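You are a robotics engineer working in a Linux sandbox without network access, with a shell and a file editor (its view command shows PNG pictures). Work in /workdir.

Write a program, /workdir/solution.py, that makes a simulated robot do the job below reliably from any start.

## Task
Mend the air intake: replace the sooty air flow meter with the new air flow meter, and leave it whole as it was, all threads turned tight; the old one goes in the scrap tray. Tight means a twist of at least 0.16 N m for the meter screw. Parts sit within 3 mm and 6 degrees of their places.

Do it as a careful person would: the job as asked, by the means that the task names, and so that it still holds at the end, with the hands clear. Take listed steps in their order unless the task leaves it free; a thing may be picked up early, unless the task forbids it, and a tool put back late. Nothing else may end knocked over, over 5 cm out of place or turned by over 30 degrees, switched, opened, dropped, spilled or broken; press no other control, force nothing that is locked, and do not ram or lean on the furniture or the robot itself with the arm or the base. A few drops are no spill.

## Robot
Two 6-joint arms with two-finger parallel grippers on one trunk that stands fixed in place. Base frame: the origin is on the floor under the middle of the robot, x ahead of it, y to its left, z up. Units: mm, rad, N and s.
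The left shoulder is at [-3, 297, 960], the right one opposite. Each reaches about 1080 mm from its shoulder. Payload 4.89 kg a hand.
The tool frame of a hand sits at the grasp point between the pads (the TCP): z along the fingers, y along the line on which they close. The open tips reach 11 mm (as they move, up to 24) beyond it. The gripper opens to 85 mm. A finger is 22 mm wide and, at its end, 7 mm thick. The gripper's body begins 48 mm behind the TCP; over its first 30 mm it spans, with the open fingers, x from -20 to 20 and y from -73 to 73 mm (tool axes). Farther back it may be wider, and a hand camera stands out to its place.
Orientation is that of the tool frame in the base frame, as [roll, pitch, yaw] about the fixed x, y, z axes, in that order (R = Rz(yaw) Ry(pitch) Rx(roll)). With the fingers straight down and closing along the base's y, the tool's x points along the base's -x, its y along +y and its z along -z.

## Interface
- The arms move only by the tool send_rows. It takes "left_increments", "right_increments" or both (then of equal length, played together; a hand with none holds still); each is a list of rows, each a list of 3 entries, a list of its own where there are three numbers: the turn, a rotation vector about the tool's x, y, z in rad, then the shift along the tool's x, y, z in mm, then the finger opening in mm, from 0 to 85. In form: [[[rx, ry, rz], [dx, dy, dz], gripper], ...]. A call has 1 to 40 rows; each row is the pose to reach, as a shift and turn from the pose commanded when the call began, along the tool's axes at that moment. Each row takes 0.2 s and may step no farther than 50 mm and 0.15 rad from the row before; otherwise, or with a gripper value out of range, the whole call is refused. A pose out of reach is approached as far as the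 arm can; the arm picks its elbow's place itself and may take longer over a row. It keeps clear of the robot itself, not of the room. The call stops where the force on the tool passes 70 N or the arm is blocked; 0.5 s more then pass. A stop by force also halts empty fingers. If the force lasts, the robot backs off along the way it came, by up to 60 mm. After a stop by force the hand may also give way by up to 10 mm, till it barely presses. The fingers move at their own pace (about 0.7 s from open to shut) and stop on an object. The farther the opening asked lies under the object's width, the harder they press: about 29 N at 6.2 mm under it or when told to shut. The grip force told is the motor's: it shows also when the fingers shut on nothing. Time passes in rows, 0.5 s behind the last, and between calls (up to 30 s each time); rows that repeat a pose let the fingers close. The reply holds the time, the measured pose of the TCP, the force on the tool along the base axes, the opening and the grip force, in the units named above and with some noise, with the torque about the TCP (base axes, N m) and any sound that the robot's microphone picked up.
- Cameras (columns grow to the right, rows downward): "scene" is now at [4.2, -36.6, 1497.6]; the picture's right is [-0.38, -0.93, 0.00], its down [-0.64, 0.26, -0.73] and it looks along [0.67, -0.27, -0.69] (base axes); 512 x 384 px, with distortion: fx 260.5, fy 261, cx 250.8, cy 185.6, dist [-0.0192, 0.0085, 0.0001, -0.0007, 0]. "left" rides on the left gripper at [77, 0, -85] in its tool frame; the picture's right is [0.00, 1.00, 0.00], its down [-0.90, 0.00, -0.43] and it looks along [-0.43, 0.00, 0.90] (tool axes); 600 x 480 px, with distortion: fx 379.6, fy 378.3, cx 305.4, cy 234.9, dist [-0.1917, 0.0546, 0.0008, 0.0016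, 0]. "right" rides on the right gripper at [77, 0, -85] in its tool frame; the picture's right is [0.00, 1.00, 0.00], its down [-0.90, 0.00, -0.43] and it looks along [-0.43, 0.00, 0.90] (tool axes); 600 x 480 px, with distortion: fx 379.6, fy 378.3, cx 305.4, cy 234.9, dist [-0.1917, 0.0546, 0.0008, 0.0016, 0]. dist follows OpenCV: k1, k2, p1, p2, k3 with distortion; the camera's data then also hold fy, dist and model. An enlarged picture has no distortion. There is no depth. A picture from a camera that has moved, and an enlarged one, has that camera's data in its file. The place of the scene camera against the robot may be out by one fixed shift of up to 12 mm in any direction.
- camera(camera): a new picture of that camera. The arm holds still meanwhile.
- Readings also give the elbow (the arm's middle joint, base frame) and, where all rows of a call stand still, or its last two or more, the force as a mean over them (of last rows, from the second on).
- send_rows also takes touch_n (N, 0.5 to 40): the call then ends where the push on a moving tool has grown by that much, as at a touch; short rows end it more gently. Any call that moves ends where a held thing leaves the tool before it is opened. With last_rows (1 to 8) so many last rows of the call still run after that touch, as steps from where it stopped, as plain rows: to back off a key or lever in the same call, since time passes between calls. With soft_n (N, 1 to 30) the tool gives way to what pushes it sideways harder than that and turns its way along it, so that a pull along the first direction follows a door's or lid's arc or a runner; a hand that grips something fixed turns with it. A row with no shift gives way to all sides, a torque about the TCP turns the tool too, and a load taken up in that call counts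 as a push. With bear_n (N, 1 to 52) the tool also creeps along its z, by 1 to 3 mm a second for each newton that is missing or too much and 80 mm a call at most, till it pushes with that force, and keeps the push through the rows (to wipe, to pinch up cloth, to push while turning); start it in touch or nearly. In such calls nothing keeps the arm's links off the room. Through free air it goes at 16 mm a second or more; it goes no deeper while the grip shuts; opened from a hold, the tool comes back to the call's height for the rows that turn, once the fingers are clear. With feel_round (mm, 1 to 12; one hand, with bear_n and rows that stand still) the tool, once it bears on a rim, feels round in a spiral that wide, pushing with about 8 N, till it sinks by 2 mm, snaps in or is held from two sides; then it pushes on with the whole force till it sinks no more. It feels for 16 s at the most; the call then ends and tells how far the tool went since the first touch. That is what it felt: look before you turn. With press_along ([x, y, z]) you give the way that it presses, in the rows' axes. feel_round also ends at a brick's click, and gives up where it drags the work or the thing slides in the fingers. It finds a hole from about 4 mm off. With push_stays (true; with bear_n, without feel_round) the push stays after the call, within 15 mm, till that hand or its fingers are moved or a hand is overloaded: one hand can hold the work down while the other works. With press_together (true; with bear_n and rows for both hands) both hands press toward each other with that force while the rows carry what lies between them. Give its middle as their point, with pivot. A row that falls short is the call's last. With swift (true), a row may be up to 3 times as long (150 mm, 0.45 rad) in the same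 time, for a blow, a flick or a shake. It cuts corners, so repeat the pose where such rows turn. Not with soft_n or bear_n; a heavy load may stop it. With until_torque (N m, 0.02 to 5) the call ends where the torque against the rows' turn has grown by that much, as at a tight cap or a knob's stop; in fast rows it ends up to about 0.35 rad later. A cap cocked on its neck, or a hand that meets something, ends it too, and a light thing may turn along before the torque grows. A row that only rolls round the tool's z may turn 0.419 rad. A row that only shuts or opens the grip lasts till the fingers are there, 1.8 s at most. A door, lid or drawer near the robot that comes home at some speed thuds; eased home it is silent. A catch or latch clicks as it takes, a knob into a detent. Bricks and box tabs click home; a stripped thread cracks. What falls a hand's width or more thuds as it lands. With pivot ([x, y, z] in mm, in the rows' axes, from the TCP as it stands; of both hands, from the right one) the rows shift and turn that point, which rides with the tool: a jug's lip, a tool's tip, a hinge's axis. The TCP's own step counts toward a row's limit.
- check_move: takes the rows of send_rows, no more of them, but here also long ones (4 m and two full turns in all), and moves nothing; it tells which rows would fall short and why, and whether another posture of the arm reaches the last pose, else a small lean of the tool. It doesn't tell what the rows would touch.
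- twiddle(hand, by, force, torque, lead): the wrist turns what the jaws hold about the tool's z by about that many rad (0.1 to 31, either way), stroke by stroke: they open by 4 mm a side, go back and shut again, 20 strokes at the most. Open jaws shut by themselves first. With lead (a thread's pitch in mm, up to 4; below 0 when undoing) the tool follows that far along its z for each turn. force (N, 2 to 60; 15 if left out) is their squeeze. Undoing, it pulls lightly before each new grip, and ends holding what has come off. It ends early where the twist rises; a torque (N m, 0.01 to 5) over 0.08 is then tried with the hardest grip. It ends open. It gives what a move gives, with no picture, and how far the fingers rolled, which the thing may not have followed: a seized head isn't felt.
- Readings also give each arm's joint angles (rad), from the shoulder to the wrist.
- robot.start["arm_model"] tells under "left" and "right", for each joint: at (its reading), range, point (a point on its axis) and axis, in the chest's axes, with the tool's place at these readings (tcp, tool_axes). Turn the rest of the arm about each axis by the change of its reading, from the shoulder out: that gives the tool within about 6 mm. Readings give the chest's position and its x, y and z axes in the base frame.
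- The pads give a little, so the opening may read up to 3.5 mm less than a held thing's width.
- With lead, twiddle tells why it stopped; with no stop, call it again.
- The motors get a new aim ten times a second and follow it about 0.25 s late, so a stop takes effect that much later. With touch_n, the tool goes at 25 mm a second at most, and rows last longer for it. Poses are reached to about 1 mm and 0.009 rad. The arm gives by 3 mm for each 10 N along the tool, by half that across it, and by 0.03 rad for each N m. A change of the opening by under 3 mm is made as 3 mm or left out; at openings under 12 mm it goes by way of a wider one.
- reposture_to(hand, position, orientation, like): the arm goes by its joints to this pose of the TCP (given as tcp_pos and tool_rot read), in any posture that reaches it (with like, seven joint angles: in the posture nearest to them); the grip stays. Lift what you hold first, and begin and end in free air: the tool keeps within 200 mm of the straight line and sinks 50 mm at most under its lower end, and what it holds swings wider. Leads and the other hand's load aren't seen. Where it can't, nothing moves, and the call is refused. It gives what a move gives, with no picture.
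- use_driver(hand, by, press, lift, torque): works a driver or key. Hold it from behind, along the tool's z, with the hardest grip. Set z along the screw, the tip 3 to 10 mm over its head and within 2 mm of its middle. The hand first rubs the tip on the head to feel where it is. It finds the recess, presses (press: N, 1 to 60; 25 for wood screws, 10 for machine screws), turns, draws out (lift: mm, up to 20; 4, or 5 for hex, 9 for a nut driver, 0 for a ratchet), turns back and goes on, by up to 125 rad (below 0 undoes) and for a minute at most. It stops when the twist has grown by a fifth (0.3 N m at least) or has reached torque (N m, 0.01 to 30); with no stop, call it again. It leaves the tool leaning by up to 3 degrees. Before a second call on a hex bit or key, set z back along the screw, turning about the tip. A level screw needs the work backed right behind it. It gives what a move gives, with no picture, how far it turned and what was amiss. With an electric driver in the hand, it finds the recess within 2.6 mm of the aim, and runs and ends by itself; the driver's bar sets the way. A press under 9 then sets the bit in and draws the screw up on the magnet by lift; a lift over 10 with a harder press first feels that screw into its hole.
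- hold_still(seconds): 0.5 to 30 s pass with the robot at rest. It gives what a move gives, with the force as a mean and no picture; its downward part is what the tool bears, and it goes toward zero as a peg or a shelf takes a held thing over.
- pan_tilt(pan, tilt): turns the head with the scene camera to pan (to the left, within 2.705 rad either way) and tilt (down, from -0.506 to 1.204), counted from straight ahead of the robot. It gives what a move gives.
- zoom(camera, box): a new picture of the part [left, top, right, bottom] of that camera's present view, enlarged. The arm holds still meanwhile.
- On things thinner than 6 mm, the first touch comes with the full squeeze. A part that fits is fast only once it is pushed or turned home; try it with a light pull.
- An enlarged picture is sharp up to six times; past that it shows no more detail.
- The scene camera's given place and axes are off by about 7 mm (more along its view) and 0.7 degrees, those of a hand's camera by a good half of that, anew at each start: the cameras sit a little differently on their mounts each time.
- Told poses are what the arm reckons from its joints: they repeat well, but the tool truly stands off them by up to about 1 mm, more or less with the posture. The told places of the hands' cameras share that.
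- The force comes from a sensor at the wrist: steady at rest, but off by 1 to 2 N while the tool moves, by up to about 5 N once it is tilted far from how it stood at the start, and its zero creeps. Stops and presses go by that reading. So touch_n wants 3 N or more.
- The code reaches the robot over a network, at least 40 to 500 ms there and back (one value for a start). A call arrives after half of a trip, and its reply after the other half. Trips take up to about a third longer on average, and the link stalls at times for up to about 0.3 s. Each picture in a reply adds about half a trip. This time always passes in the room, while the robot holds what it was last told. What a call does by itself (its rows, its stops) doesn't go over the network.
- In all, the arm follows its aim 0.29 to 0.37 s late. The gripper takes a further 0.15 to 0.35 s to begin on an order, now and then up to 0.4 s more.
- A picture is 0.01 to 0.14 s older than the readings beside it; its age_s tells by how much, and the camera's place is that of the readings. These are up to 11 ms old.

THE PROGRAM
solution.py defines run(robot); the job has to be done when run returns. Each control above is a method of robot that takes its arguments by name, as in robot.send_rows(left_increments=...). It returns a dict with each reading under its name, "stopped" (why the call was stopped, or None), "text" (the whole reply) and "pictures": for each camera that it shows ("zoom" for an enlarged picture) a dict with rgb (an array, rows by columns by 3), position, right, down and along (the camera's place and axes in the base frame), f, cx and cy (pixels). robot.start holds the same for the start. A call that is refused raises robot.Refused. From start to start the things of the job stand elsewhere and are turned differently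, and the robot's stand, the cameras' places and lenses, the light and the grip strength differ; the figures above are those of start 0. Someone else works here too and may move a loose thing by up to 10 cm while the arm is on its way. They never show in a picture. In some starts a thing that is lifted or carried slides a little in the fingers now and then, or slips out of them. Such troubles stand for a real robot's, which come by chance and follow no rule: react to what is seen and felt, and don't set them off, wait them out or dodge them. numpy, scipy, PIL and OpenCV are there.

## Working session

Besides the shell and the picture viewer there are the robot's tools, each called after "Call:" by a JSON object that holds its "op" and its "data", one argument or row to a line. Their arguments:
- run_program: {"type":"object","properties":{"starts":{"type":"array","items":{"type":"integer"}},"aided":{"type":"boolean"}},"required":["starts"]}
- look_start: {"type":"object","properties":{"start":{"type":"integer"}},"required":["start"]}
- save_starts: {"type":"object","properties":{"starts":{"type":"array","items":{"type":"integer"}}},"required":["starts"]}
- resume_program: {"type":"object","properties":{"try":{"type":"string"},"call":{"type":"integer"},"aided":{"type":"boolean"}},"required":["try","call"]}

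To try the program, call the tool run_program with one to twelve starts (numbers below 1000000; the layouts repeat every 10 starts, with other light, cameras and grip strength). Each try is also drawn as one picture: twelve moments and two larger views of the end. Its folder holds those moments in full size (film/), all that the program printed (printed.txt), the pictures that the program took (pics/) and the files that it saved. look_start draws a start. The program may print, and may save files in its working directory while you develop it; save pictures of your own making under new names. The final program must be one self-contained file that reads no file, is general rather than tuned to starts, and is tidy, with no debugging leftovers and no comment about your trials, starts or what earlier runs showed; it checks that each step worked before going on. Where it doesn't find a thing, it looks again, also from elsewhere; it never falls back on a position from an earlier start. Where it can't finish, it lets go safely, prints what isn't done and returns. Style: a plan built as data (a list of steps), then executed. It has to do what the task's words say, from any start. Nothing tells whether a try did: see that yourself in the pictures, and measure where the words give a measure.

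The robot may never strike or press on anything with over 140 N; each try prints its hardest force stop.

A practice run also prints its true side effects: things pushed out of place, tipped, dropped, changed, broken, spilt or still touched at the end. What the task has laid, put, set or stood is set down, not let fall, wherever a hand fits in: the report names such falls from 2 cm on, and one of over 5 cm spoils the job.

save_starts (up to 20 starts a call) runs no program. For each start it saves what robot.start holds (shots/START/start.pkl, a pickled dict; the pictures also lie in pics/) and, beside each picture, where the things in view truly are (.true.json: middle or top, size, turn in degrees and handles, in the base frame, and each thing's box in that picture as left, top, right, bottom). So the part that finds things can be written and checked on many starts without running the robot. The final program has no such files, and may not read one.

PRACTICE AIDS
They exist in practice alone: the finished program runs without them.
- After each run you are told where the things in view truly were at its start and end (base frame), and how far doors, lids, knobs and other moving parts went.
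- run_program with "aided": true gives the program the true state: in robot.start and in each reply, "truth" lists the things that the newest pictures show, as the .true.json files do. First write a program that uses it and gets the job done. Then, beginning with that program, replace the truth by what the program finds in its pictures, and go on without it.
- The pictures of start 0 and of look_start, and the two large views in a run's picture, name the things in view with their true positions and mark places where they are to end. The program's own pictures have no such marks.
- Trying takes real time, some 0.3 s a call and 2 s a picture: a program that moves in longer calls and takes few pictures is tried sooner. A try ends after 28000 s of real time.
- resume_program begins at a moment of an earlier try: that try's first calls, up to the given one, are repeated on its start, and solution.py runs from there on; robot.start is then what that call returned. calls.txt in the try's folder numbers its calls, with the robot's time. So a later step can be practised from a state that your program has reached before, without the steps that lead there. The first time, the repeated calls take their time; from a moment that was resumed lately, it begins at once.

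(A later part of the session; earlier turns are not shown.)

```bash
cd /workdir/dev; cat p35_things.py p40_room.py
```

```text
# ---------------------------------------------------------------- the things of the job

def pipe(radius, x, z):
    return lathe([(radius, x[0]), (radius, x[1])], sides=16)[:, [2, 0, 1]] + [0, 0, z]


# A meter's origin lies on its probe's axis under the flange; y points to the connector.
EARS = np.array([[-25.0, 5.0, 0.0], [24.0, -11.0, 0.0]])
EAR_TOP, PROBE, HEAD_TOP = 6.2, 44.0, 18.0
METER = [block((-13.7, 13.7), (-12.7, 12.7), (0, 17.8), 1.5), block((-11.6, 11.6), (10, 26.8), (4.3, 13.6), 1.4),
         lathe([(8.0, 0), (8.0, 2.1 - PROBE), (5.9, -PROBE)], sides=20),
         slab([(-13, -11.4), (-13, 11.7), (-22, 10.1), (-22, 0.6)], (0, 6.1)),
         slab([(13, -11.2), (13, 11.0), (21, -7.1), (21, -16.1)], (0, 6.1))]
METER += [lathe([(6.5, 0), (6.5, 6.1)], x, y, 16) for x, y, _ in EARS]

# The intake shares the frame of the meter that sits in it.
SEAT = 95.0
INTAKE = [block((-141, 104), (-60, 60), (-SEAT, 6 - SEAT)), pipe(35, (-50, 90), -42), pipe(41, (-132, -48), -42),
          block((68, 76), (-44, 44), (-89, 2))]

# A screw's origin is the middle of its head's top, which stands this high over a meter's flange.
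SCREW_TIGHT, SCREW_FREE = 10.2, 15.0
SCREW_HEAD, SCREW_LENGTH, SCREW_RING, PITCH = 9.0, 15.5, 3.25, 0.8
RECESS, STROKE, TIGHT = 3.4, 1.5 * math.pi, 0.16
SCREW = [lathe([(3.8, 0), (4.5, -1), (4.5, -3.7)], sides=12), lathe([(2.5, -3.7), (2.5, -SCREW_LENGTH)], sides=12)]

# The driver's origin is its tip; its flats face y and every 60 degrees from there.
HEXAGON = [15.25 * heading(k * math.pi / 3)[:2] for k in range(6)]
HANDLE = [np.vstack([slab(HEXAGON, (79.5, 119.2)), lathe([(13.4, 75.4), (12.9, 122.5), (9.5, 126.2)], sides=18)]),
          lathe([(11.0, 56), (12.3, 60.6), (10.6, 69)], sides=18)]
SHANK = [lathe([(2.8, 6.6), (3, 7.5), (3, 56)], sides=16)]
DRIVER = HANDLE + [lathe([(0.8, 0), (3, 7), (3, 56)], sides=12)]

# What stands on the bench has its origin on the bench.
STAND_TOP, STAND_HOLE = 50.0, 9.75
STAND = [block((-42, 42), (-70, 70), (0, STAND_TOP))]
STAND_HOLES = np.array([[0.0, -36.0, STAND_TOP], [0.0, 36.0, STAND_TOP]])
RACK_TOP, RACK_DEPTH = 60.0, 55.0
RACK = [block((-45, 45), (-30, 30), (0, RACK_TOP)), block((-45, 45), (-70, -30), (0, 20))]
TRAY_FLOOR = 4.0
TRAY = [block((-68, 68), (-53, 53), (0, TRAY_FLOOR))]
TRAY += [block(x, y, (0, 25)) for s in (-1, 1) for x, y in (((s * 62, s * 69), (-50, 50)), ((-65, 65), (s * 47, s * 54)))]
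LEAFLET = [np.array([[x, y, z] for x in (-210, 210) for y, z in ((0, 0), (160, 0), (153, 265))], float)]
BENCH = [block((-3000, 3000), (-3000, 3000), (-100, 0))]

Kind = collections.namedtuple("Kind", "parts seen feature levels height period")
KINDS = {
    "stand": Kind(STAND, STAND, warmth, np.arange(0.1, 0.6, 0.07), 0.0, math.pi),
    "rack": Kind(RACK, RACK, warmth, np.arange(0.1, 0.6, 0.07), 0.0, 2 * math.pi),
    "tray": Kind(TRAY, [np.vstack(TRAY)], redness, np.arange(0.35, 0.9, 0.13), 0.0, math.pi),
    "leaflet": Kind(LEAFLET, [LEAFLET[0][[0, 2, 3, 5]]], whiteness, np.arange(0.1, 0.9, 0.04), 0.0, 2 * math.pi),
    "intake": Kind(INTAKE, INTAKE, blackness, np.arange(0.2, 1.2, 0.14), SEAT, 2 * math.pi),
    "driver": Kind(DRIVER, HANDLE, greenness, np.arange(0.2, 0.65, 0.1), RACK_TOP - RACK_DEPTH, 0.1),
    "new meter": Kind(METER, METER, blackness, np.arange(0.5, 1.6, 0.2), None, None),
    "old meter": Kind(METER, METER, darkness, np.arange(0.2, 1.0, 0.15), None, None),
}

Grasp = collections.namedtuple("Grasp", "tool width cost")


def grasp_at(tips, along, closing, width, cost=0.0):
    """A grasp in a thing's frame: where the shut finger tips are, and the ways in which the
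    fingers point and close."""
    along, closing = unit(along), unit(closing)
    axes = np.column_stack([np.cross(closing, along), closing, along])
    return Grasp(Pose(np.asarray(tips, float) - finger_reach(width) * along, axes), width, cost)


def meter_grasps():
    """Across the head above the wings, or from the head's back to the connector's end."""
    for side in (-1, 1):
        for angle in np.radians(np.arange(-90, 91, 15)):
            s, c = math.sin(angle), math.cos(angle)
            yield grasp_at([0, -6 * s, 8 + 11 * abs(s)], [0, -s, -c], [side, 0, 0], 28.0, 0.1)
            if angle < 1.4:
                yield grasp_at([-9 * s, 7, 3.8 + 11 * abs(s)], [-s, 0, -c], [0, side, 0], 40.0)


def driver_grasps(leans):
    """On the handle, best on its flats, with the fingers leaning away from the blade's line."""
    for k, lean, depth in itertools.product(range(12), leans, (13.0, 3.0)):
        closing = heading(math.pi / 2 + k * math.pi / 6)
        along = math.sin(lean) * np.cross(closing, UP) - math.cos(lean) * UP
        tips = (102.0 - 8.0 * math.cos(lean) ** 8) * UP + depth * along
        yield grasp_at(tips, along, closing, 30.5 if k % 2 else 27.0, 1.0 * (k % 2) + (13.0 - depth) / 10)


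class Load:
    """What a hand holds: its pose in the tool's frame, and the opening at which it is held."""

    def __init__(self, name, parts, in_hand, width):
        self.name, self.parts, self.in_hand, self.width = name, parts, in_hand, width
        self.points = skin(parts, 7.0)


def lying_meters(place):
    """Poses at which a meter rests on its probe's end and one side of its head, about a place."""
    corners = np.vstack(METER)
    poses = []
    for axis, angle in (([1, 0, 0], 81), ([-1, 0, 0], 68), ([0, 1, 0], 62), ([0, -1, 0], 61)):
        axes = turn(np.array(axis) * math.radians(angle))
        turned = corners @ axes.T
        origin = -at_height((turned.min(axis=0) + turned.max(axis=0)) / 2, turned[:, 2].min())
        poses += [Pose(place, rz(yaw)) @ Pose(origin, axes) for yaw in np.radians(np.arange(0, 360, 30))]
    return poses


# ---------------------------------------------------------------- keeping clear of things

def hand_balls(opening):
    """Groups of balls (x, y, z, radius) in the tool's axes that cover fingers, body and camera."""
    half = min(opening, 85.0) / 2
    tip = finger_reach(2 * half)
    fingers = [[(x, s * (half + y), tip - z, 0) for x in (-11, 0, 11) for y in (0, 7.5) for z in (0, 10, 20, 30)]
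               + [(0, s * (half + 13), tip - 44, 13), (0, s * (half + 15), tip - 62, 15)] for s in (-1, 1)]
    body = [(0, y, -68, 21) for y in (-half - 10, -20, 0, 20, half + 10)] + [(0, 0, -110, 40), (0, 0, -150, 42)]
    others = [body, [(82, 0, -97, 27), (50, 0, -120, 25)], [(0, 0, -195, 42), (0, 0, -245, 50)]]
    return [np.array(group, float) for group in fingers + others]


def round_balls(balls):
    """A convex part round some balls."""
    ways = np.array([w for w in itertools.product((-1, 0, 1), repeat=3) if any(w)], float)
    ways /= np.linalg.norm(ways, axis=1, keepdims=True)
    return (balls[:, None, :3] + balls[:, None, 3:] * ways).reshape(-1, 3)


def hand_parts(tool, opening):
    return [tool(round_balls(group)) for group in hand_balls(opening)]


def arm_balls(arm, q):
    """Balls in the room that cover an arm's wrist and forearm."""
    joints = arm.chain.forward(q)[2]
    line = np.vstack([np.linspace(joints[4], joints[3], 3), np.linspace(joints[3], joints[2], 6)[1:]])
    return np.c_[line, np.full(len(line), 52.0)]


class Room:
    """The things whose places are known, and ways for the arms between them."""

    def __init__(self):
        self.things = {}

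    def __getitem__(self, name):
        return self.things[name].pose

    def __contains__(self, name):
        return name in self.things

    def put(self, name, pose, parts=None):
        self.things[name] = Solid(parts or KINDS[name].parts, pose)

    def put_arm(self, arm):
        balls = arm_balls(arm, arm.q)
        parts = hand_parts(arm.tool, arm.width) + [round_balls(balls[:3]), round_balls(balls[2:])]
        self.put(arm.side + " arm", Pose(np.zeros(3)), parts)

    def remove(self, name):
        self.things.pop(name, None)

    def others(self, *names):
        return [solid for name, solid in self.things.items() if name not in names]

    def gap(self, balls, skip=()):
        return min([(solid.distance(balls[:, :3]) - balls[:, 3]).min() for solid in self.others(*skip)] + [200.0])

    def hand_gap(self, tool, opening, skip=()):
        balls = np.vstack(hand_balls(opening))
        return self.gap(np.c_[tool(balls[:, :3]), balls[:, 3]], skip)

    def clearance(self, arm, tool, opening=None, skip=(), q=None, loaded=True):
        """The least gap that an arm and its load keep at a pose; -inf if it is out of reach."""
        gap = self.hand_gap(tool, max(arm.opening, arm.width) if opening is None else opening, skip)
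        if loaded and arm.load:
            points = (tool @ arm.load.in_hand)(arm.load.points)
            gap = min(gap, self.gap(np.c_[points, np.zeros(len(points))], skip))
        if gap < -5.0:
            return gap
        q = arm.chain.posture(tool) if q is None else q
        return -math.inf if q is None else min(gap, self.gap(arm_balls(arm, q), skip))

    def passes(self, arm, goals, least):
        """Whether an arm gets through some poses on straight lines, keeping that clear."""
        start, q = arm.aim, arm.q
        for goal in goals:
            along, angle = arm.chain.line(start, q, goal)
            n = max(1, math.ceil(max(np.linalg.norm(goal.p - start.p) / 18.0, angle / 0.15)))
            for k in range(1, n + 1):
                q = arm.chain.solve(along(k / n), q)
                if not arm.chain.allows(q, 0.01) or self.clearance(arm, along(k / n), q=q) < least:
                    return False
            start = goal
        return True

    def ways(self, arm, goal):
        """Ways to a pose, the simplest first: straight, over the top, or by way of the arm's front."""
        def raised(tool, height):
            tool = Pose(at_height(tool.p, max(height, tool.p[2])), tool.R)
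            for _ in range(10):
                if arm.chain.posture(tool) is not None:
                    break
                tool = tool.moved(15.0 * unit(flat(arm.base - tool.p)))
            return tool

        yield [goal]
        level = self["bench"].p[2] if "bench" in self else arm.aim.p[2] - 200.0
        for upright in (False, True):
            for height in level + np.array([150.0, 200.0, 260.0, 320.0]):
                way = [raised(arm.aim, height), raised(goal, height), goal]
                if upright:
                    middle = flat(way[0].p + way[1].p) / 2 - arm.base
                    near = arm.base + min(np.linalg.norm(middle), 680.0) * unit(middle)
                    way.insert(1, Pose(at_height(near, height), facing(yaw_of(middle))))
                yield way

    def travel(self, arm, goal, opening=None):
        """Take an arm to a pose through free air."""
        if opening is not None and abs(opening - arm.opening) > 0.5:
            arm.opening = float(opening)
        ends = min(self.clearance(arm, arm.aim, q=arm.q), self.clearance(arm, goal))
        if ends == -math.inf:
            raise Trouble(f"the {arm.side} arm cannot reach {np.round(goal.p)}")
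        for least in (18.0, 8.0):
            for way in self.ways(arm, goal):
                if self.passes(arm, way, min(least, ends - 1.0)):
                    return arm.go(*way, step=32.0 if arm.load else 45.0)
        raise Trouble(f"there is no clear way for the {arm.side} arm to {np.round(goal.p)}")

    def stances(self, arm, target, distance, pitch, count, upright=False, skip=()):
        """Tool poses from which the hand's camera sees a point from ways as unlike as may be,
        about pitch away from straight down."""
        outward, options = yaw_of(target - arm.base), []
        screens = [solid for solid in self.others(*skip) if solid.distance(target[None])[0] > 3.0]
        for swing, more, farther in itertools.product(np.radians(np.arange(-150, 151, 30)), (0.0, 0.25, 0.5), (0.0, 50.0)):
            ray = math.sin(pitch + more) * heading(outward + swing) - math.cos(pitch + more) * UP
            axes = facing(outward + swing, more if upright else pitch + more - math.radians(14))
            camera = target - (distance + farther) * ray
            if not any(solid.hides(camera, target[None])[0] for solid in screens):
                cost = (1.5 if upright else 0.7) * more + farther / 400 + 0.01 * abs(swing)
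                options.append((Pose(camera - axes @ CAMERA_AT, axes), ray, cost, swing))
        chosen = []
        while options and len(chosen) < count:
            def worth(option):
                if chosen:
                    return min(np.linalg.norm(option[1] - c[1]) for c in chosen) - 1.5 * option[2]
                return -option[2] - 0.05 * abs(abs(option[3]) - (count > 1) * math.pi / 2)

            option = options.pop(max(range(len(options)), key=lambda k: worth(options[k])))
            if self.clearance(arm, option[0]) > 18.0:
                chosen.append(option)
        chosen.sort(key=lambda option: option[3])
        if chosen and np.trace(arm.aim.R.T @ chosen[-1][0].R) > np.trace(arm.aim.R.T @ chosen[0][0].R):
            chosen.reverse()
        return [option[0] for option in chosen]
```

```bash
cd /workdir/dev; cat p60_job.py
```

```text
# ---------------------------------------------------------------- the job

def lean_of(tool):
    return math.acos(min(1.0, -tool.R[2, 2]))


def spun(pose, count):
    """A pose turned about the upright through its origin in so many even steps."""
    return [Pose(pose.p, rz(2 * math.pi * k / count) @ pose.R) for k in range(count)]


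class Job:
    """The steps of the job. Each looks at how things stand, so it can be begun again after a trouble."""

    def __init__(self, robot):
        self.room = Room()
        self.left, self.right = Arm(robot, "left"), Arm(robot, "right")
        self.sight = Sight(robot, self.room, self.right)
        self.depot = self.driver_in_rack = None

    # ---- taking and letting go

    def fits_hand(self, tool, opening, name, least=2.0):
        """The least gap on the way in along the fingers, and out upwards; None if it is too small."""
        poses = [tool, tool.backed(20.0), tool.backed(55.0), tool.moved(25.0 * UP), tool.moved(65.0 * UP)]
        gap = self.room.hand_gap(tool, opening - 12.0, (name,))
        for pose in poses:
            if gap > least:
                gap = min(gap, self.room.clearance(self.right, pose, opening, (name,), loaded=False))
        return gap if gap > least else None

    def awkward(self, tool):
        """A cost for leaning fingers, and a small one for a far reach and a camera on the far side."""
        wrist = flat(tool.backed(240.0).p - self.right.base)
        return lean_of(tool) ** 2 + max(0.0, np.linalg.norm(wrist) - 600.0) / 2000.0 + 0.02 * (tool.R[:, 0] @ unit(wrist))

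    def best_place(self, name, in_hand, width, targets, steepest=1.3):
        """Of some poses for a held thing, the one that the hand reaches best, with its cost."""
        best = (math.inf, None)
        tools = [(target, target @ in_hand.inverse()) for target in targets]
        for cost, target, tool in sorted(((self.awkward(tool), target, tool) for target, tool in tools
                                          if lean_of(tool) < steepest), key=lambda t: t[0]):
            if cost + 0.15 > best[0]:
                break
            gap = self.fits_hand(tool, width + 14.0, name)
            if gap is not None and cost + 1.5 / gap < best[0]:
                best = (cost + 1.5 / gap, target)
        return best

    def choose_grasp(self, name, grasps, targets, steepest=1.3):
        """The grasp on a thing as it lies that serves best to bring it to one of some poses; if
        none does, the best one for just moving it."""
        options = []
        for grasp in grasps:
            tool = self.room[name] @ grasp.tool
            gap = self.fits_hand(tool, grasp.width + 14.0, name) if lean_of(tool) < 1.0 else None
            if gap is not None:
                options.append((grasp.cost + self.awkward(tool) + 1.5 / gap, grasp))
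        if not options:
            raise Trouble(f"the hand cannot get at the {name}")
        options.sort(key=lambda option: option[0])
        best = (math.inf, options[0][1])
        for cost, grasp in options:
            if cost < best[0]:
                cost += self.best_place(name, grasp.tool.inverse(), grasp.width, targets, steepest)[0]
                best = (cost, grasp) if cost < best[0] else best
        return best[1]

    def take(self, name, grasp):
        """Close the right hand on a thing."""
        arm, tool = self.right, self.room[name] @ grasp.tool
        self.room.travel(arm, tool.backed(55.0), grasp.width + 14.0)
        if not self.sight.still_there(name):
            raise Trouble(f"the {name} is no longer where it was")
        if arm.feel(tool, 6.0, 5.0) > 2.0:
            raise Trouble(f"the fingers met something on the way to the {name}")
        miss = (tool.inverse() @ arm.tool).p
        width = arm.grip(0.0)
        if not grasp.width - 4.0 < width < grasp.width + 4.0:
            arm.grip(grasp.width + 14.0)
            raise Trouble(f"the fingers closed to {width} mm, not on the {name}")
        arm.load = Load(name, KINDS[name].parts, grasp.tool.inverse().moved(-miss * [1, 0, 1]), width)
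        self.room.remove(name)

    def lift(self, height, force=15.0):
        if self.right.feel(self.right.aim.moved(height * UP), force, 5.0) > 3.0:
            raise Trouble(f"the {self.right.load.name} does not come free")

    def tool_for(self, pose):
        """The tool pose that brings the right hand's load to a pose."""
        return pose @ self.right.load.in_hand.inverse()

    def place_for_load(self, targets, steepest=1.3):
        load = self.right.load
        return self.best_place(load.name, load.in_hand, load.width, targets, steepest)[1]

    def let_go(self, back=55.0):
        arm = self.right
        load, arm.load = arm.load, None
        self.room.put(load.name, arm.tool @ load.in_hand, load.parts)
        arm.grip(load.width + 14.0)
        arm.go(arm.aim.backed(back), step=12.0)

    def lay_down(self, place):
        """Lower the load to a pose at which it rests, and let it go."""
        self.room.travel(self.right, self.tool_for(place.moved(35.0 * UP)))
        if self.right.feel(self.tool_for(place.moved(-4.0 * UP)), 4.0, 2.5) > 12.0:
            raise Trouble(f"the {self.right.load.name} met something on its way down")
        self.let_go()

    def free_spots(self, radius, near):
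        """Bare places on the bench, the nearest to a point first."""
        view, level = self.sight.overview, self.sight.level
        places = level_grid(at_height(self.room["stand"].p, level), 450.0, 25.0).reshape(-1, 3)
        rings = places[:, None] + np.array([r * heading(a) for r in (radius / 2, radius) for a in np.arange(12) * math.pi / 6])
        tint, bare = view.sample(warmth(view), rings), np.ones(len(places), bool)
        for solid in self.room.others("bench", "left arm"):
            bare &= solid.distance(places + 10.0 * UP) > radius
        close = bare & (np.linalg.norm(places - self.room["stand"].p, axis=1) < 260.0)
        bare &= view.shows(rings).all(axis=1) & (np.abs(tint - np.median(tint[close])).max(axis=1) < 0.09)
        return sorted(places[bare], key=lambda place: np.linalg.norm(flat(place - near)))

    def recover(self):
        """After a trouble: get the right hand out of any narrow place."""
        arm = self.right
        if not arm.load and arm.opening < arm.width - 1.0:
            arm.grip(min(85.0, arm.width + 14.0))
        if self.room.clearance(arm, arm.tool, q=arm.q) < 15.0:
            arm.feel(arm.aim.moved(50.0 * UP) if arm.load else arm.aim.backed(45.0), 20.0, 5.0)

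    # ---- the first look

    def survey(self):
        self.sight.park(self.left)
        self.sight.survey()
        self.room.put_arm(self.left)

    def calibrate(self):
        self.sight.calibrate()

    def find_seat(self):
        self.sight.find_seat()

    # ---- the meters

    def stand_places(self):
        return [pose for hole in self.room["stand"](STAND_HOLES) for pose in spun(Pose(hole), 24)]

    def in_stand(self, meter):
        return meter.tilt < 0.08 and np.linalg.norm(self.room["stand"](STAND_HOLES) - meter.p, axis=1).min() < 3.5

    def stand_new_meter(self):
        """Stand the new meter upright in a hole of the meter stand."""
        arm, name = self.right, "new meter"
        for _ in range(4):
            if not arm.load:
                if self.in_stand(self.sight.find_near(name) if name in self.room else self.sight.find_loose(name)):
                    return
                self.take(name, self.choose_grasp(name, meter_grasps(), self.stand_places()))
                self.lift(65.0)
            self.sight.find_standing("stand")
            place = self.place_for_load(self.stand_places())
            if place is None:
                self.lay_handier()
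                continue
            self.room.travel(arm, self.tool_for(place.moved((PROBE + 14.0) * UP)))
            if arm.feel(self.tool_for(place.moved(-1.0 * UP)), 5.0, 3.0) > 5.0:
                raise Trouble("the new meter does not go into the stand's hole")
            self.let_go()
        raise Trouble("the new meter does not stand in the stand")

    def lay_handier(self):
        """Lay the held meter down in the open, with its head towards the robot."""
        arm, stand = self.right, self.room["stand"].p
        for spot in self.free_spots(85.0, stand + 200.0 * unit(flat(arm.base - stand)))[:12]:
            towards = unit(flat(arm.base - spot))
            place = self.place_for_load([pose for pose in lying_meters(spot) if pose.R[:, 2] @ towards > 0.3])
            if place:
                return self.lay_down(place)
        raise Trouble("there is no room to lay the meter down")

    def in_tray(self, meter):
        points = (self.room["tray"].inverse() @ meter)(np.vstack(METER))
        return np.all(np.abs(points[:, :2]) < [68.0, 53.0]) and points[:, 2].min() < TRAY_FLOOR + 5.0

    def scrap_old_meter(self):
        """Pull the old meter out and lay it in the scrap tray."""
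        arm, name = self.right, "old meter"
        for _ in range(3):
            if not arm.load:
                if "tray" not in self.room:
                    self.sight.find_standing("tray")
                if np.linalg.norm(self.room[name].p - self.room["intake"].p) > 3.0 and self.in_tray(self.sight.find_near(name)):
                    return
                self.take(name, self.choose_grasp(name, meter_grasps(), lying_meters(self.room["tray"](TRAY_FLOOR * UP))))
                self.lift(65.0, 30.0)
            place = self.place_for_load(lying_meters(self.sight.find_standing("tray")(TRAY_FLOOR * UP)))
            if place:
                self.lay_down(place)
            else:
                self.lay_handier()
        raise Trouble("the old meter does not lie in the tray")

    def fit_new_meter(self):
        """Take the new meter, with the screws in its ears, from the stand and push it home in the intake."""
        arm, name, seat = self.right, "new meter", self.room["intake"]
        if not arm.load:
            self.sight.find_near(name)
            upright = [grasp for grasp in meter_grasps() if grasp.width > 35.0 and lean_of(grasp.tool) < 0.1]
            self.take(name, self.choose_grasp(name, upright, [seat]))
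            self.lift(65.0)
        self.room.travel(arm, self.tool_for(seat.moved((PROBE + 12.0) * UP)))
        if arm.feel(self.tool_for(seat.moved(10.0 * UP)), 6.0, 3.0) > 2.0:
            raise Trouble("the new meter does not go into the intake")
        arm.feel(self.tool_for(seat.moved(-9.0 * UP)), 22.0, 1.0)
        if (arm.tool @ arm.load.in_hand).p[2] > seat.p[2] + 1.5:
            raise Trouble("the new meter does not go home")
        self.let_go()
```

```bash
cd /workdir/dev; cat p62_driver.py p64_screws.py p90_plan.py
```

```text
    # ---- the driver: the rack is reached only with leaning fingers, so the left hand takes it in between

    def ready_left(self):
        """Bring the left hand to where it will hold the driver by its blade, over bare bench beside the work."""
        left, stand = self.left, self.room["stand"].p
        aside = stand + 240.0 * unit(flat(stand - self.room["intake"].p))
        self.room.remove("left arm")
        options = []
        for spot in [s for s in self.free_spots(70.0, aside) if np.linalg.norm(s - stand) > 215.0][:12]:
            for yaw in np.radians([-45, -60, -75, -90, -30]):
                depot, axes = Pose(spot + 65.0 * UP, rz(yaw - math.pi / 2)), facing(yaw, math.radians(65))
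                tool = Pose(depot(37.0 * UP) - 8.0 * axes[:, 2], axes)
                q = left.chain.posture(tool)
                if q is not None and self.room.clearance(left, tool, 40.0) > 18.0 \
                        and self.right.chain.posture(Pose(depot(180.0 * UP), facing(0.0))) is not None:
                    slack = np.minimum(q - left.chain.range[:, 0], left.chain.range[:, 1] - q).min()
                    options.append((np.linalg.norm(spot - aside) / 300.0 - min(slack, 0.45), depot, tool))
        if not options:
            raise Trouble("there is no room to pass the driver from hand to hand")
        _, depot, tool = min(options, key=lambda option: option[0])
        self.sight.park(self.right)
        try:
            self.room.travel(left, tool, 40.0)
        finally:
            self.room.put_arm(left)
        self.depot = depot

    def pass_driver(self, then=None):
        """Pass the driver from the right hand to the left, turned so that some grasps can follow."""
        left, right = self.left, self.right
        places = spun(self.depot, 6)
        if then:
            places = [place for place in places if self.fits_hand(place @ then.tool, then.width + 14.0, "driver")
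                      and self.awkward(place @ then.tool) < lean_of(then.tool) ** 2 + 0.06] or places
        place = self.place_for_load(places, 1.7)
        if place is None:
            raise Trouble("the hands cannot meet")
        self.room.travel(right, self.tool_for(place.moved(65.0 * UP)))
        if right.feel(self.tool_for(place), 6.0, 5.0) > 2.0:
            raise Trouble("the driver met the left fingers")
        if not 3.5 < left.grip(0.0) < 8.0:
            left.grip(40.0)
            raise Trouble("the left fingers did not close on the driver's blade")
        left.load = Load("driver", DRIVER, left.tool.inverse() @ place, left.width)
        self.room.put_arm(left)
        self.let_go()

    def take_from_left(self, grasp):
        self.take("driver", grasp)
        self.left.load = None
        self.left.grip(40.0)
        self.room.put_arm(self.left)
        self.lift(65.0)

    def fetch_driver(self):
        """Get the driver into the left hand, from wherever it is."""
        if self.left.load:
            return
        if not self.right.load:
            pose = self.sight.find_loose("driver")
            self.driver_in_rack = self.driver_in_rack or pose
            grasps = driver_grasps(np.radians(np.arange(0, 50.1, 5) if pose.tilt < 0.5 else [60, 75, 90]))
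            self.take("driver", self.choose_grasp("driver", grasps, spun(self.depot, 6), 1.7))
            self.lift(65.0)
        self.pass_driver()

    def wield_driver(self):
        """Get the driver into the right hand, along its fingers."""
        if self.right.load and self.right.load.in_hand.tilt > math.pi - 0.2:
            self.inspect_driver()
            if np.linalg.norm(self.right.load.in_hand.p[:2]) < 3.0:
                return
        self.fetch_driver()
        pose = self.sight.find_near("driver")
        grasps = [grasp for grasp in driver_grasps([0.0]) if grasp.cost == 0.0]
        grasps = [grasp for grasp in grasps if abs((pose @ grasp.tool).R[:, 1] @ self.depot.R[:, 1]) > 0.85]
        self.take_from_left(self.choose_grasp("driver", grasps, [pose]))
        self.inspect_driver()

    def inspect_driver(self):
        """Look at the held driver against the bare bench."""
        arm = self.right
        for spot in self.free_spots(45.0, (self.depot.p + self.room["stand"].p) / 2)[:20]:
            for yaw in arm.tool.yaw + math.pi + np.radians([0, 45, -45, 90, -90, 180]):
                tool = Pose(spot + 150.0 * UP - 17.0 * heading(yaw), facing(yaw))
                if self.room.clearance(arm, tool) > 20.0:
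                    self.room.travel(arm, tool)
                    return self.sight.inspect_driver()
        raise Trouble("there is no bare place over which to look at the driver")

    def return_driver(self):
        """Stand the driver in its rack, turned as it was."""
        home = self.driver_in_rack
        self.room.put("home", home, DRIVER)
        grasp = self.choose_grasp("home", driver_grasps(np.radians(np.arange(0, 50.1, 5))), [home])
        self.room.remove("home")
        if self.right.load:
            self.pass_driver(grasp)
        self.sight.find_near("driver")
        self.take_from_left(grasp)
        self.room.travel(self.right, self.tool_for(home.moved((RACK_DEPTH + 10.0) * UP)))
        if self.right.feel(self.tool_for(home.moved(-2.0 * UP)), 5.0, 3.0) > 6.0:
            raise Trouble("the driver does not go into its rack")
        self.let_go()

    # ---- the screws

    def over_screw(self, head, sense, height):
        """The upright tool pose with the driver's tip over a screw, wound up for a stroke."""
        arm = self.right
        tool = Pose(head + 110.0 * UP, facing(yaw_of(head - arm.base)))
        q = arm.chain.posture(tool)
        axes = tool.R @ rz(-sense * STROKE / 2 - arm.chain.roll_sign * q[5])
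        return Pose(head + height * UP - axes @ arm.load.in_hand.p, axes)

    def roll_rows(self, angles, start=Pose(np.zeros(3))):
        """Rows that roll the tool about the driver's tip, from a pose given in the tool's axes."""
        tip = self.right.load.in_hand.p
        poses = [start @ Pose(tip - rz(angle) @ tip, rz(angle)) for angle in angles]
        return [(turn_of(pose.R), pose.p) for pose in poses]

    def stroke(self, head, sense, press, angle=STROKE, rows=12, **options):
        """Set the driver's tip into a screw and turn it; returns the height of the tip."""
        arm = self.right
        start = arm.aim.inverse() @ self.over_screw(at_height(head, (arm.aim @ arm.load.in_hand).p[2]), sense, -3.0)
        angles = np.r_[np.zeros(2), np.linspace(0.0, sense * angle, rows + 1), sense * angle, sense * angle]
        arm.send(self.roll_rows(angles, start), bear_n=press, **options)
        return (arm.tool @ arm.load.in_hand).p[2]

    def wind_back(self, sense):
        """Draw the driver out of the recess and turn it back for the next stroke."""
        arm = self.right
        angle = -sense * STROKE / 2 - arm.chain.roll_sign * arm.q[5]
        angles = np.r_[0.0, np.linspace(0.0, angle, math.ceil(abs(angle) / 0.4) + 1)]
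        arm.send(self.roll_rows(angles, Pose(-8.5 * UP)))

    def screw_head(self, meter, k):
        head = self.sight.see_screws(self.room[meter])[0][k]
        if head is None:
            raise Trouble("a screw is not to be seen")
        return head

    def set_driver(self, meter, k, sense):
        """Bring the driver's tip close over a screw; returns the place of its head."""
        self.wield_driver()
        head = self.screw_head(meter, k)
        self.room.travel(self.right, self.over_screw(head, sense, 25.0))
        self.right.go(self.over_screw(head, sense, 4.0), step=8.0)
        return head

    def undo_screw(self, k):
        """Turn a screw of the old meter till it rises no more."""
        arm, flange = self.right, self.room["intake"].p[2]
        head, heights = self.set_driver("old meter", k, -1), []
        try:
            while len(heights) < 16:
                heights.append(self.stroke(head, -1, 10.0, until_torque=0.7) - flange + RECESS)
                if heights[-1] < max(heights) - 2.5 or abs(arm.moment[2]) > 0.4:
                    raise Trouble("the driver came off the screw")
                if len(heights) > 2 and heights[-1] - heights[-2] < 0.25:
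                    if heights[-1] > SCREW_FREE - 2.5 and (len(heights) > 8 or heights[-1] - heights[-3] < 0.4):
                        return
                    if heights[-1] - heights[-3] < 0.1:
                        break
                self.wind_back(-1)
            raise Trouble("the screw does not turn out")
        finally:
            arm.move(arm.aim.moved(30.0 * UP), step=10.0)

    def move_screw(self, k):
        """Move a loose screw from its ear of the old meter to the same ear of the new one."""
        arm = self.right
        self.fetch_driver()
        new = self.sight.find_near("new meter")
        head = self.screw_head("old meter", k)
        outward = math.copysign(1.0, EARS[k][0])
        grasp = grasp_at([3.5 * outward, 0, -7.3], -UP, [0, -outward, 0], SCREW_HEAD)
        self.room.put("screw", Pose(head, self.room["intake"].R), SCREW)
        tool = self.room["screw"] @ grasp.tool
        self.room.travel(arm, tool.backed(25.0), 20.0)
        if arm.feel(tool, 5.0, 2.0) > 1.5:
            raise Trouble("the fingers met something on the way to the screw")
        miss = (tool.inverse() @ arm.tool).p
        width = arm.grip(0.0)
        arm.load = Load("screw", SCREW, grasp.tool.inverse().moved(-miss * [1, 0, 1]), width)
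        self.room.remove("screw")
        self.lift(25.0, 6.0)
        places = [Pose(new(EARS[k] + SCREW_LENGTH * UP), rz(new.yaw + swing)) for swing in (0.0, 0.1, -0.1, 0.2, -0.2)]
        place = next(place for place in places if arm.chain.posture(self.tool_for(place)) is not None)
        self.room.travel(arm, self.tool_for(place.moved(25.0 * UP)))
        arm.go(self.tool_for(place.moved(9.0 * UP)), step=8.0)
        self.sight.eye.look(new(EARS[k] + 12.0 * UP), 22.0)
        arm.feel(self.tool_for(place), 3.0, 1.0)
        self.sight.eye.look(new(EARS[k] + 12.0 * UP), 22.0)
        arm.load = None
        arm.grip(20.0)
        arm.go(arm.aim.backed(30.0), step=8.0)
        self.sight.see_screws(new)

    def drive_screw(self, k):
        """Turn a screw of the new meter down, and then tight."""
        arm, flange = self.right, self.room["intake"].p[2]
        head, heights = self.set_driver("new meter", k, 1), []
        try:
            while len(heights) < 16:
                near = not heights or heights[-1] < SCREW_TIGHT + 1.8
                heights.append(self.stroke(head, 1, 8.0, rows=24 if near else 12, until_torque=0.08) - flange + RECESS)
                if arm.stopped and self.tighten():
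                    if abs((arm.tool @ arm.load.in_hand).p[2] - flange + RECESS - SCREW_TIGHT) > 1.8:
                        raise Trouble("the screw is tight, but not down")
                    return
                if len(heights) > 4 and abs(heights[-1] - heights[-4]) < 0.4:
                    break
                self.wind_back(1)
            raise Trouble("the screw does not turn in")
        finally:
            arm.move(arm.aim.moved(30.0 * UP), step=10.0)

    def tighten(self):
        """Turn on in small steps till the twist is well over what is asked."""
        arm = self.right
        for _ in range(14):
            if arm.chain.roll_sign * arm.q[5] > 2.95:
                break
            arm.send(self.roll_rows([0.04] * 4), bear_n=10.0)
            if arm.moment[2] > 1.6 * TIGHT:
                return True
        return False


ATTEMPTS = 4
PLAN = [
    ("look over the bench", Job.survey),
    ("calibrate the hand's camera", Job.calibrate),
    ("find the old meter in the intake", Job.find_seat),
    ("stand the new meter in the meter stand", Job.stand_new_meter),
    ("bring the left hand beside the work", Job.ready_left),
    ("fetch the driver", Job.fetch_driver),
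    ("take the driver along the fingers", Job.wield_driver),
    ("undo the first screw", Job.undo_screw, 0),
    ("undo the second screw", Job.undo_screw, 1),
    ("move the first screw to the new meter", Job.move_screw, 0),
    ("move the second screw to the new meter", Job.move_screw, 1),
    ("lay the old meter in the scrap tray", Job.scrap_old_meter),
    ("push the new meter home", Job.fit_new_meter),
    ("drive the first screw", Job.drive_screw, 0),
    ("drive the second screw", Job.drive_screw, 1),
    ("stand the driver in its rack", Job.return_driver),
]


def carry_out(job, title, step, *arguments):
    """Do one step, again after a trouble; returns whether it worked."""
    for _ in range(ATTEMPTS):
        try:
            step(job, *arguments)
            return True
        except Trouble as trouble:
            print(f"{title}: {trouble}")
            if isinstance(trouble, Slipped):
                job.room.put(trouble.name, trouble.pose)
            job.recover()
    return False


def run(robot):
    job = Job(robot)
    for number, (title, *step) in enumerate(PLAN):
        if not carry_out(job, title, *step):
            print("Not done: " + "; ".join(entry[0] for entry in PLAN[number:]) + ".")
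            return
    print("Done.")
```

```bash
cd /workdir/dev; cat p50_sight.py p25_eye.py
```

```text
# ---------------------------------------------------------------- finding things

def find_screw(view, guess, reach):
    """The middle of the bright ring on a screw's head, on the level of the guess, or None."""
    image = np.exp(brightness(view) - 5.0)
    grid, scores = round_scores(view, image, guess, reach, (2.9, 3.65), (4.8, 6.0))
    best = np.unravel_index(scores.argmax(), scores.shape)
    if scores[best] < 0.15:
        return None
    centre, radius, share = trace_circle(view, image, grid[best], SCREW_RING, 0.7, ridge=True)
    return centre if share > 0.6 and abs(radius - SCREW_RING) < 0.25 else None


class Sight:
    """Finds things with the head's and the right hand's cameras and notes them in the room."""

    def __init__(self, robot, room, arm):
        self.robot, self.room, self.arm = robot, room, arm
        self.head, self.eye = Eye(robot, "scene"), Eye(robot, "right", arm)
        self.gaze = np.array(robot.start["head pan, tilt"], float)
        self.glance = (0.0, 0.0)
        self.overview = None

    @property
    def level(self):
        return self.room["bench"].p[2]

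    def park(self, arm):
        """Take an arm out of the way, before its shoulder."""
        shoulder = arm.chain.points[1]
        shift = [330.0, -130.0, 100.0] if arm.side == "left" else [400.0, -120.0, 120.0]
        self.room.travel(arm, Pose(at_height(arm.base, shoulder[2]) + shift, facing(yaw_of(shift))))

    def overviews(self):
        """Pictures of the bench from the head, which looks about for as long as more are wanted."""
        self.park(self.arm)
        for glance in ((0.0, 0.0), (0.5, 0.1), (-0.4, 0.1), (0.0, -0.25)):
            if glance != self.glance:
                self.glance = glance
                self.robot.pan_tilt(pan=float(self.gaze[0] + glance[0]), tilt=float(min(self.gaze[1] + glance[1], 1.2)))
            wide = self.head.picture()
            yield self.head.look(wide.p + 1000.0 * wide.R[:, 2], 520.0)

    def look_round(self, target, half, distance, pitch, count, upright=False, skip=()):
        """Enlarged pictures of a place from several sides."""
        views = []
        for tool in self.room.stances(self.arm, target, distance, math.radians(pitch), count, upright, skip):
            self.room.travel(self.arm, tool)
            views.append(self.eye.look(target, half))
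        if len(views) < min(count, 2):
            raise Trouble(f"the hand's camera gets no view of {np.round(target)}")
        return views

    def ignored(self, view, name):
        """Where in a view other dark things and the hand's own fingers are."""
        dark = [solid for other, solid in self.room.things.items()
                if other != name and other in ("intake", "new meter", "old meter", "driver", "left arm")]
        parts = view.hand + ([] if name == "driver" else [part for solid in dark for part in solid.parts])
        size = 2 * round(1.5 * view.focal[0] / 250.0) + 1
        return cv2.dilate(paint(view, parts), np.ones((size, size), np.uint8))

    def blocks(self, name):
        """What a thing can neither enter nor be seen through."""
        names = ("bench", "stand", "rack", "tray", "left arm") if name != "driver" else ("bench", "intake", "left arm")
        return [self.room.things[other] for other in names if other in self.room and other != name]

    # ---- things that stand on the bench

    def spot(self, view, name, near=None, within=900.0, sized=False):
        """A rough pose of a standing thing from one picture, or None."""
        kind, shade = KINDS[name], brightness(view)

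        def fits(pose):
            if np.linalg.norm(flat(pose.p - (self.arm.base if near is None else near))) > within:
                return False
            if name != "stand":
                return name != "rack" or np.linalg.norm(pose.p - self.room["stand"].p) > 60.0
            wood, holes = (view.sample(shade, pose(points)[None]) for points in (STAND_HOLES * [1, 0, 1], STAND_HOLES))
            return (wood - holes).max() > 0.4

        level = None if sized else self.level + kind.height
        return spot(view, kind.feature(view), kind.levels, kind.seen, level, kind.period, fits,
                    convex=name not in ("intake", "rack"), least=0.7 if name in ("stand", "leaflet") else 0.55)

    def map_bench(self, view):
        """Note all that a picture from the head shows."""
        for name in ("intake", "leaflet", "tray", "driver", "rack"):
            near = self.room["driver"].p if name == "rack" and "driver" in self.room else self.room["stand"].p
            pose = self.spot(view, name, near, 60.0 if name == "rack" else 900.0)
            if pose:
                self.room.put(name, pose)

    def survey(self):
        """Find the meter stand, whose size tells the bench's height, and the things round it."""
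        for view in self.overviews():
            stand = self.spot(view, "stand", within=1200.0, sized=True)
            if stand:
                stand = fit_outline([view], warmth, STAND, stand, [0, 0, 0.1, 40, 40, 40], [6, 4, 3], 0.03)[0]
                self.room.put("bench", Pose(stand.p), BENCH)
                self.room.put("stand", stand)
                self.overview = view
                return self.map_bench(view)
        raise Trouble("the meter stand is not to be seen")

    def calibrate(self):
        """Learn how the hand's camera sits on its mount, and the bench's height, from the stand's holes."""
        target = self.room["stand"]([0, 0, STAND_TOP])
        for tool in self.room.stances(self.arm, target, 330.0, math.radians(20), 2):
            self.room.travel(self.arm, tool)
            view = self.eye.picture()
            stand = self.spot(view, "stand", target, 250.0, sized=True)
            if stand:
                break
        else:
            self.survey()
            raise Trouble("the meter stand is not where it was")
        stand = fit_outline([view], warmth, STAND, stand, [0, 0, 0.1, 20, 20, 20], [4, 3, 2], 0.03)[0]
        self.room.put("bench", Pose(stand.p), BENCH)
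        self.room.put("stand", stand)
        marks, sightings = stand(STAND_HOLES), []
        for distance, pitch, count in ((225.0, 42, 2), (185.0, 14, 4)):
            for view in self.look_round(marks.mean(axis=0), 68.0, distance, pitch, count, upright=pitch < 20):
                holes = [find_hole(view, mark, STAND_HOLE, 18.0) for mark in marks]
                sightings += [(view, k, view.project(hole)) for k, hole in enumerate(holes) if hole is not None]
        if len(sightings) < 6:
            raise Trouble("the stand's holes are not to be seen")
        mount, marks, misses = fit_mount(sightings, marks, np.linalg.norm(STAND_HOLES[1] - STAND_HOLES[0]))
        if misses.max() > 0.8:
            raise Trouble("the views of the stand do not agree")
        self.eye.mount = mount
        stand = Pose(marks.mean(axis=0) - STAND_TOP * UP, rz(yaw_of(marks[1] - marks[0]) - math.pi / 2))
        self.room.put("bench", Pose(stand.p), BENCH)
        self.room.put("stand", stand)
        seen = self.spot(self.overview, "stand", stand.p, 40.0)
        if seen:
            self.head.mount[3:] += self.overview.told_R.T @ (stand.p - seen.p)
            self.overview.remount(self.head.mount)
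        self.map_bench(self.overview)

    def rough_places(self, name):
        """Where a standing thing may be: where it last was, then where the head sees it."""
        if name in self.room:
            yield self.room[name]
        for view in self.overviews():
            pose = self.spot(view, name, self.room["stand"].p)
            if pose:
                self.room.put(name, pose)
                yield pose

    def find_standing(self, name):
        """Find the stand, the rack or the tray from close by."""
        kind = KINDS[name]
        top = np.vstack(kind.parts)[:, 2].max()
        for rough in self.rough_places(name):
            for tool in self.room.stances(self.arm, rough([0, 0, top]), 270.0, math.radians(20), 2, skip=(name,)):
                self.room.travel(self.arm, tool)
                view = self.eye.look(rough([0, 0, top / 2]), 135.0)
                pose = self.spot(view, name, rough.p, 200.0)
                if not pose:
                    view = self.eye.picture()
                    pose = self.spot(view, name, rough.p, 200.0)
                if pose:
                    pose, share = fit_outline([view], kind.feature, kind.seen, pose, [0, 0, 0.1, 5, 5, 0], [4, 2, 1.5], 0.03,
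                                              ignored=[self.ignored(view, name)])
                    if share > 0.3:
                        self.room.put(name, pose)
                        return pose
        raise Trouble(f"the {name} is not to be seen")

    def find_holes(self, guesses, radius, reach, skip=()):
        """The middles of some level holes from two views; None for those that are not seen."""
        guesses = np.array(guesses)
        middle = guesses.mean(axis=0)
        half = np.linalg.norm(guesses - middle, axis=1).max() + 1.5 * radius + reach
        views = self.look_round(middle, half, 185.0, 14, 2, upright=True, skip=skip)
        seen = [[hole for hole in (find_hole(view, guess, radius, reach) for view in views) if hole is not None]
                for guess in guesses]
        return [np.mean(holes, axis=0) if len(holes) == 2 else None for holes in seen]

    # ---- screws and the seat

    def see_screws(self, meter, reach=3.0):
        """The heads of the screws in a meter's ears (None for an empty ear), and the views used."""
        views = self.look_round(meter([0, -3, 12]), 39.0 + reach, 175.0, 12, 2, upright=True, skip=("new meter", "old meter"))
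        heads = []
        for ear in EARS:
            found = [(view, find_screw(view, meter(ear + 12.5 * UP), reach)) for view in views]
            rays = [(view, view.project(point)) for view, point in found if point is not None]
            head, miss = meet(rays) if len(rays) == 2 else (None, math.inf)
            heads.append(head if miss < 0.8 else None)
        return heads, views

    def find_seat(self):
        """The pose of the old meter in the intake, from its two screws and its brown connector."""
        for rough in self.rough_places("intake"):
            self.room.put("old meter", rough)
            heads, views = self.see_screws(rough, 20.0)
            if any(head is None for head in heads):
                continue
            if abs(np.linalg.norm(heads[1] - heads[0]) - np.linalg.norm(EARS[1] - EARS[0])) > 1.2:
                continue
            seats = []
            for a, b in (heads, heads[::-1]):
                axes = rz(yaw_of(b - a) - yaw_of(EARS[1] - EARS[0]))
                seat = Pose(at_height((a + b) / 2 - axes @ EARS.mean(axis=0), self.level + SEAT), axes)
                connector = seat(level_grid([0, 21, 13.6], 4.0, 1.0))
                seats.append((sum(view.sample(warmth(view), connector).mean() for view in views), seat))
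            seat = max(seats, key=lambda s: s[0])[1]
            self.room.put("intake", seat)
            self.room.put("old meter", seat)
            return seat
        raise Trouble("the old meter's screws are not to be seen")

    # ---- things that may lie any way

    def fit(self, views, name, pose, stiff=(0.3, 0.3, 0.3, 8, 8, 8), reaches=(5, 4, 3, 2, 1.5, 1), axes=np.eye(3)):
        feature, least = (greenness, 0.05) if name == "driver" else (darkness, 0.08)
        return fit_outline(views, feature, KINDS[name].seen, pose, stiff, reaches, least, self.blocks(name),
                           [self.ignored(view, name) for view in views], axes)

    def variants(self, name, pose):
        """A pose and those that look much like it."""
        if name == "driver":
            ends = (Pose(np.zeros(3)), Pose([0, 0, 188.0], turn([math.pi, 0, 0])))
            return [pose @ end @ Pose(np.zeros(3), rz(a)) for end in ends for a in np.radians([0, 20, 40])]
        return [pose @ Pose(np.zeros(3), rz(a)) for a in np.radians([0, 180])]

    def blobs_like(self, view, name):
        """Places at which a view shows a patch of about the colour and size of a thing."""
        kind, places = KINDS[name], []
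        image = kind.feature(view)
        known = self.ignored(view, name) | paint(view, self.room.things["leaflet"].parts if "leaflet" in self.room else [])
        for contour in blobs(np.where(known > 0, np.median(image), image), kind.levels, 12, image.size / 6):
            place = view.on_level(contour[:, 0].mean(axis=0), self.level + 25.0)
            area = cv2.contourArea(contour) / view.scale(place) ** 2
            if 420.0 < area < 3600.0 and np.linalg.norm(flat(place - self.room["stand"].p)) < 700.0 \
                    and np.linalg.norm(flat(place - self.arm.base)) < 1150.0:
                places.append((abs(math.log(area / 1500.0)) + np.linalg.norm(place - self.room["stand"].p) / 250.0, place))
        return [place for _, place in sorted(places, key=lambda p: p[0])]

    def loose_places(self, name):
        """Where a loose thing may be: where it last was, then wherever a camera sees its like."""
        middle = np.vstack(KINDS[name].seen).mean(axis=0)
        last = self.room[name](middle) if name in self.room else None
        if last is not None:
            yield last
        for centre in ([] if last is None else [at_height(last, self.level)]) + [self.room["stand"].p]:
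            for tool in self.room.stances(self.arm, centre + 60.0 * UP, 330.0, math.radians(12), 2, skip=(name,)):
                self.room.travel(self.arm, tool)
                yield from self.blobs_like(self.eye.picture(), name)[:2]
        for view in self.overviews():
            yield from self.blobs_like(view, name)[:3]

    def find_near(self, name):
        """Measure a thing that should be close to its noted pose, or else search for it."""
        noted, middle = self.room[name], np.vstack(KINDS[name].seen).mean(axis=0)
        if name == "driver":
            views = self.look_round(noted(middle), 55.0, 200.0, 50, 2, skip=(name,))
        else:
            views = self.look_round(noted(8.0 * UP), 46.0, 180.0, 16, 2, upright=True, skip=(name,))
        pose, share = self.fit(views, name, noted, (0.05, 0.05, 0.1, 3, 3, 3), (5, 3, 2, 1.5, 1, 0.6))
        if share < 0.55:
            return self.find_loose(name)
        self.room.put(name, pose)
        return pose

    def find_loose(self, name):
        """Find a meter or the driver, however it lies."""
        kind, tried = KINDS[name], []
        middle = np.vstack(kind.seen).mean(axis=0)
        for place in self.loose_places(name):
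            if sum(np.linalg.norm(place - other) < 25.0 for other in tried) > 1:
                continue
            tried.append(place)
            try:
                views = self.look_round(place, 68.0, 235.0, 50 if name == "driver" else 27, 3, skip=(name, "bench"))
            except Trouble:
                continue
            guesses = search_poses(views, kind.feature, kind.seen, place, self.blocks(name),
                                   [self.ignored(view, name) for view in views])
            guesses = [pose for guess in guesses[:1 if name == "driver" else 3] for pose in self.variants(name, guess)]
            if name != "driver":
                guesses += [Pose(hole, rz(yaw)) for hole in self.room["stand"](STAND_HOLES)
                            if np.linalg.norm(flat(hole - place)) < 30.0 for yaw in np.radians(np.arange(0, 360, 30))]
            fits = [self.fit(views, name, pose) for pose in guesses]
            pose, share = max(fits + [(None, 0.0)], key=lambda fit: fit[1])
            if share > 0.5 and np.linalg.norm(pose(middle) - place) < 45.0:
                if name == "driver" and name in self.room:
                    turned = yaw_of(pose.R.T @ self.room[name].R[:, 0])
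                    pose = pose @ Pose(np.zeros(3), rz(turned - wrap(turned, math.pi / 3)))
                self.room.put(name, pose)
                return pose
        raise Trouble(f"the {name} is not to be found")

    def still_there(self, name):
        """Whether a picture from where the hand is shows the thing at its noted pose."""
        pose = self.room[name]
        middle = np.vstack(KINDS[name].seen).mean(axis=0)
        view = self.eye.look(pose(middle), 50.0)
        seen, share = self.fit([view], name, pose, (0.02, 0.02, 0.02, 2, 2, 0.5), (3, 2, 1))
        return share > 0.35 and np.linalg.norm(seen(middle) - pose(middle)) < 2.5

    def inspect_driver(self):
        """Measure how the driver sits in the fingers: roughly by its handle, then by the end of its shank."""
        tool, load = self.arm.tool, self.arm.load
        pose = tool @ load.in_hand
        view = self.eye.look(pose(90.0 * UP), 45.0)
        pose, share = fit_outline([view], greenness, HANDLE, pose, [0.01, 0.15, 0.01, 5, 0.5, 5], (8, 5, 3, 2, 1, 0.6), 0.05,
                                  axes=tool.R)
        if share < 0.5:
            raise Trouble("the driver is not to be seen in the fingers")
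        view = self.eye.look(pose(8.0 * UP), 14.0)
        handle = cv2.dilate(paint(view, [pose(part) for part in HANDLE]), np.ones((21, 21), np.uint8))
        fine, share = fit_outline([view], darkness, SHANK, pose, [0, 0, 0, 2, 2, 0], (2.5, 1.5, 0.8, 0.4), 0.04,
                                  ignored=[handle], axes=tool.R)
        load.in_hand = tool.inverse() @ (fine if share > 0.4 else pose)
        return load.in_hand, share


class Eye:
    """A camera of the robot; arm is the arm that carries it, if any."""

    def __init__(self, robot, name, arm=None):
        self.robot, self.name, self.arm = robot, name, arm
        self.mount = np.zeros(6)
        self.wide = View(robot.start["pictures"][name], self.mount)
        if arm:
            self.in_tool = arm.tool.inverse() @ Pose(self.wide.told_p, self.wide.told_R)

    def view(self, picture):
        view = View(picture, self.mount)
        view.hand = hand_parts(self.arm.tool, self.arm.width)[:2] if self.arm else []
        return view

    def picture(self):
        picture = self.robot.camera(camera=self.name)["pictures"][self.name]
        self.wide = View(picture, self.mount)
        return self.view(picture)

    def look(self, target, half):
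        """An enlarged picture of what lies within half mm of target."""
        wide = self.wide
        if self.arm:
            camera = self.arm.tool @ self.in_tool
            wide.told_p, wide.told_R = camera.p, camera.R
        wide.remount(self.mount)
        angles = np.linspace(0, 2 * math.pi, 12, endpoint=False)
        ray = unit(target - wide.p)
        right = unit(np.cross(wide.R[:, 1], ray))
        rim = target + half * (np.outer(np.cos(angles), right) + np.outer(np.sin(angles), np.cross(ray, right)))
        pixels = wide.project(rim)
        low, high = pixels.min(axis=0), pixels.max(axis=0)
        extent = np.minimum(np.maximum(high - low, wide.size / 8), wide.size)
        low = np.clip((low + high - extent) / 2, 0, wide.size - extent)
        box = [float(x) for x in np.r_[low, low + extent]]
        return self.view(self.robot.zoom(camera=self.name, box=box)["pictures"]["zoom"])
```

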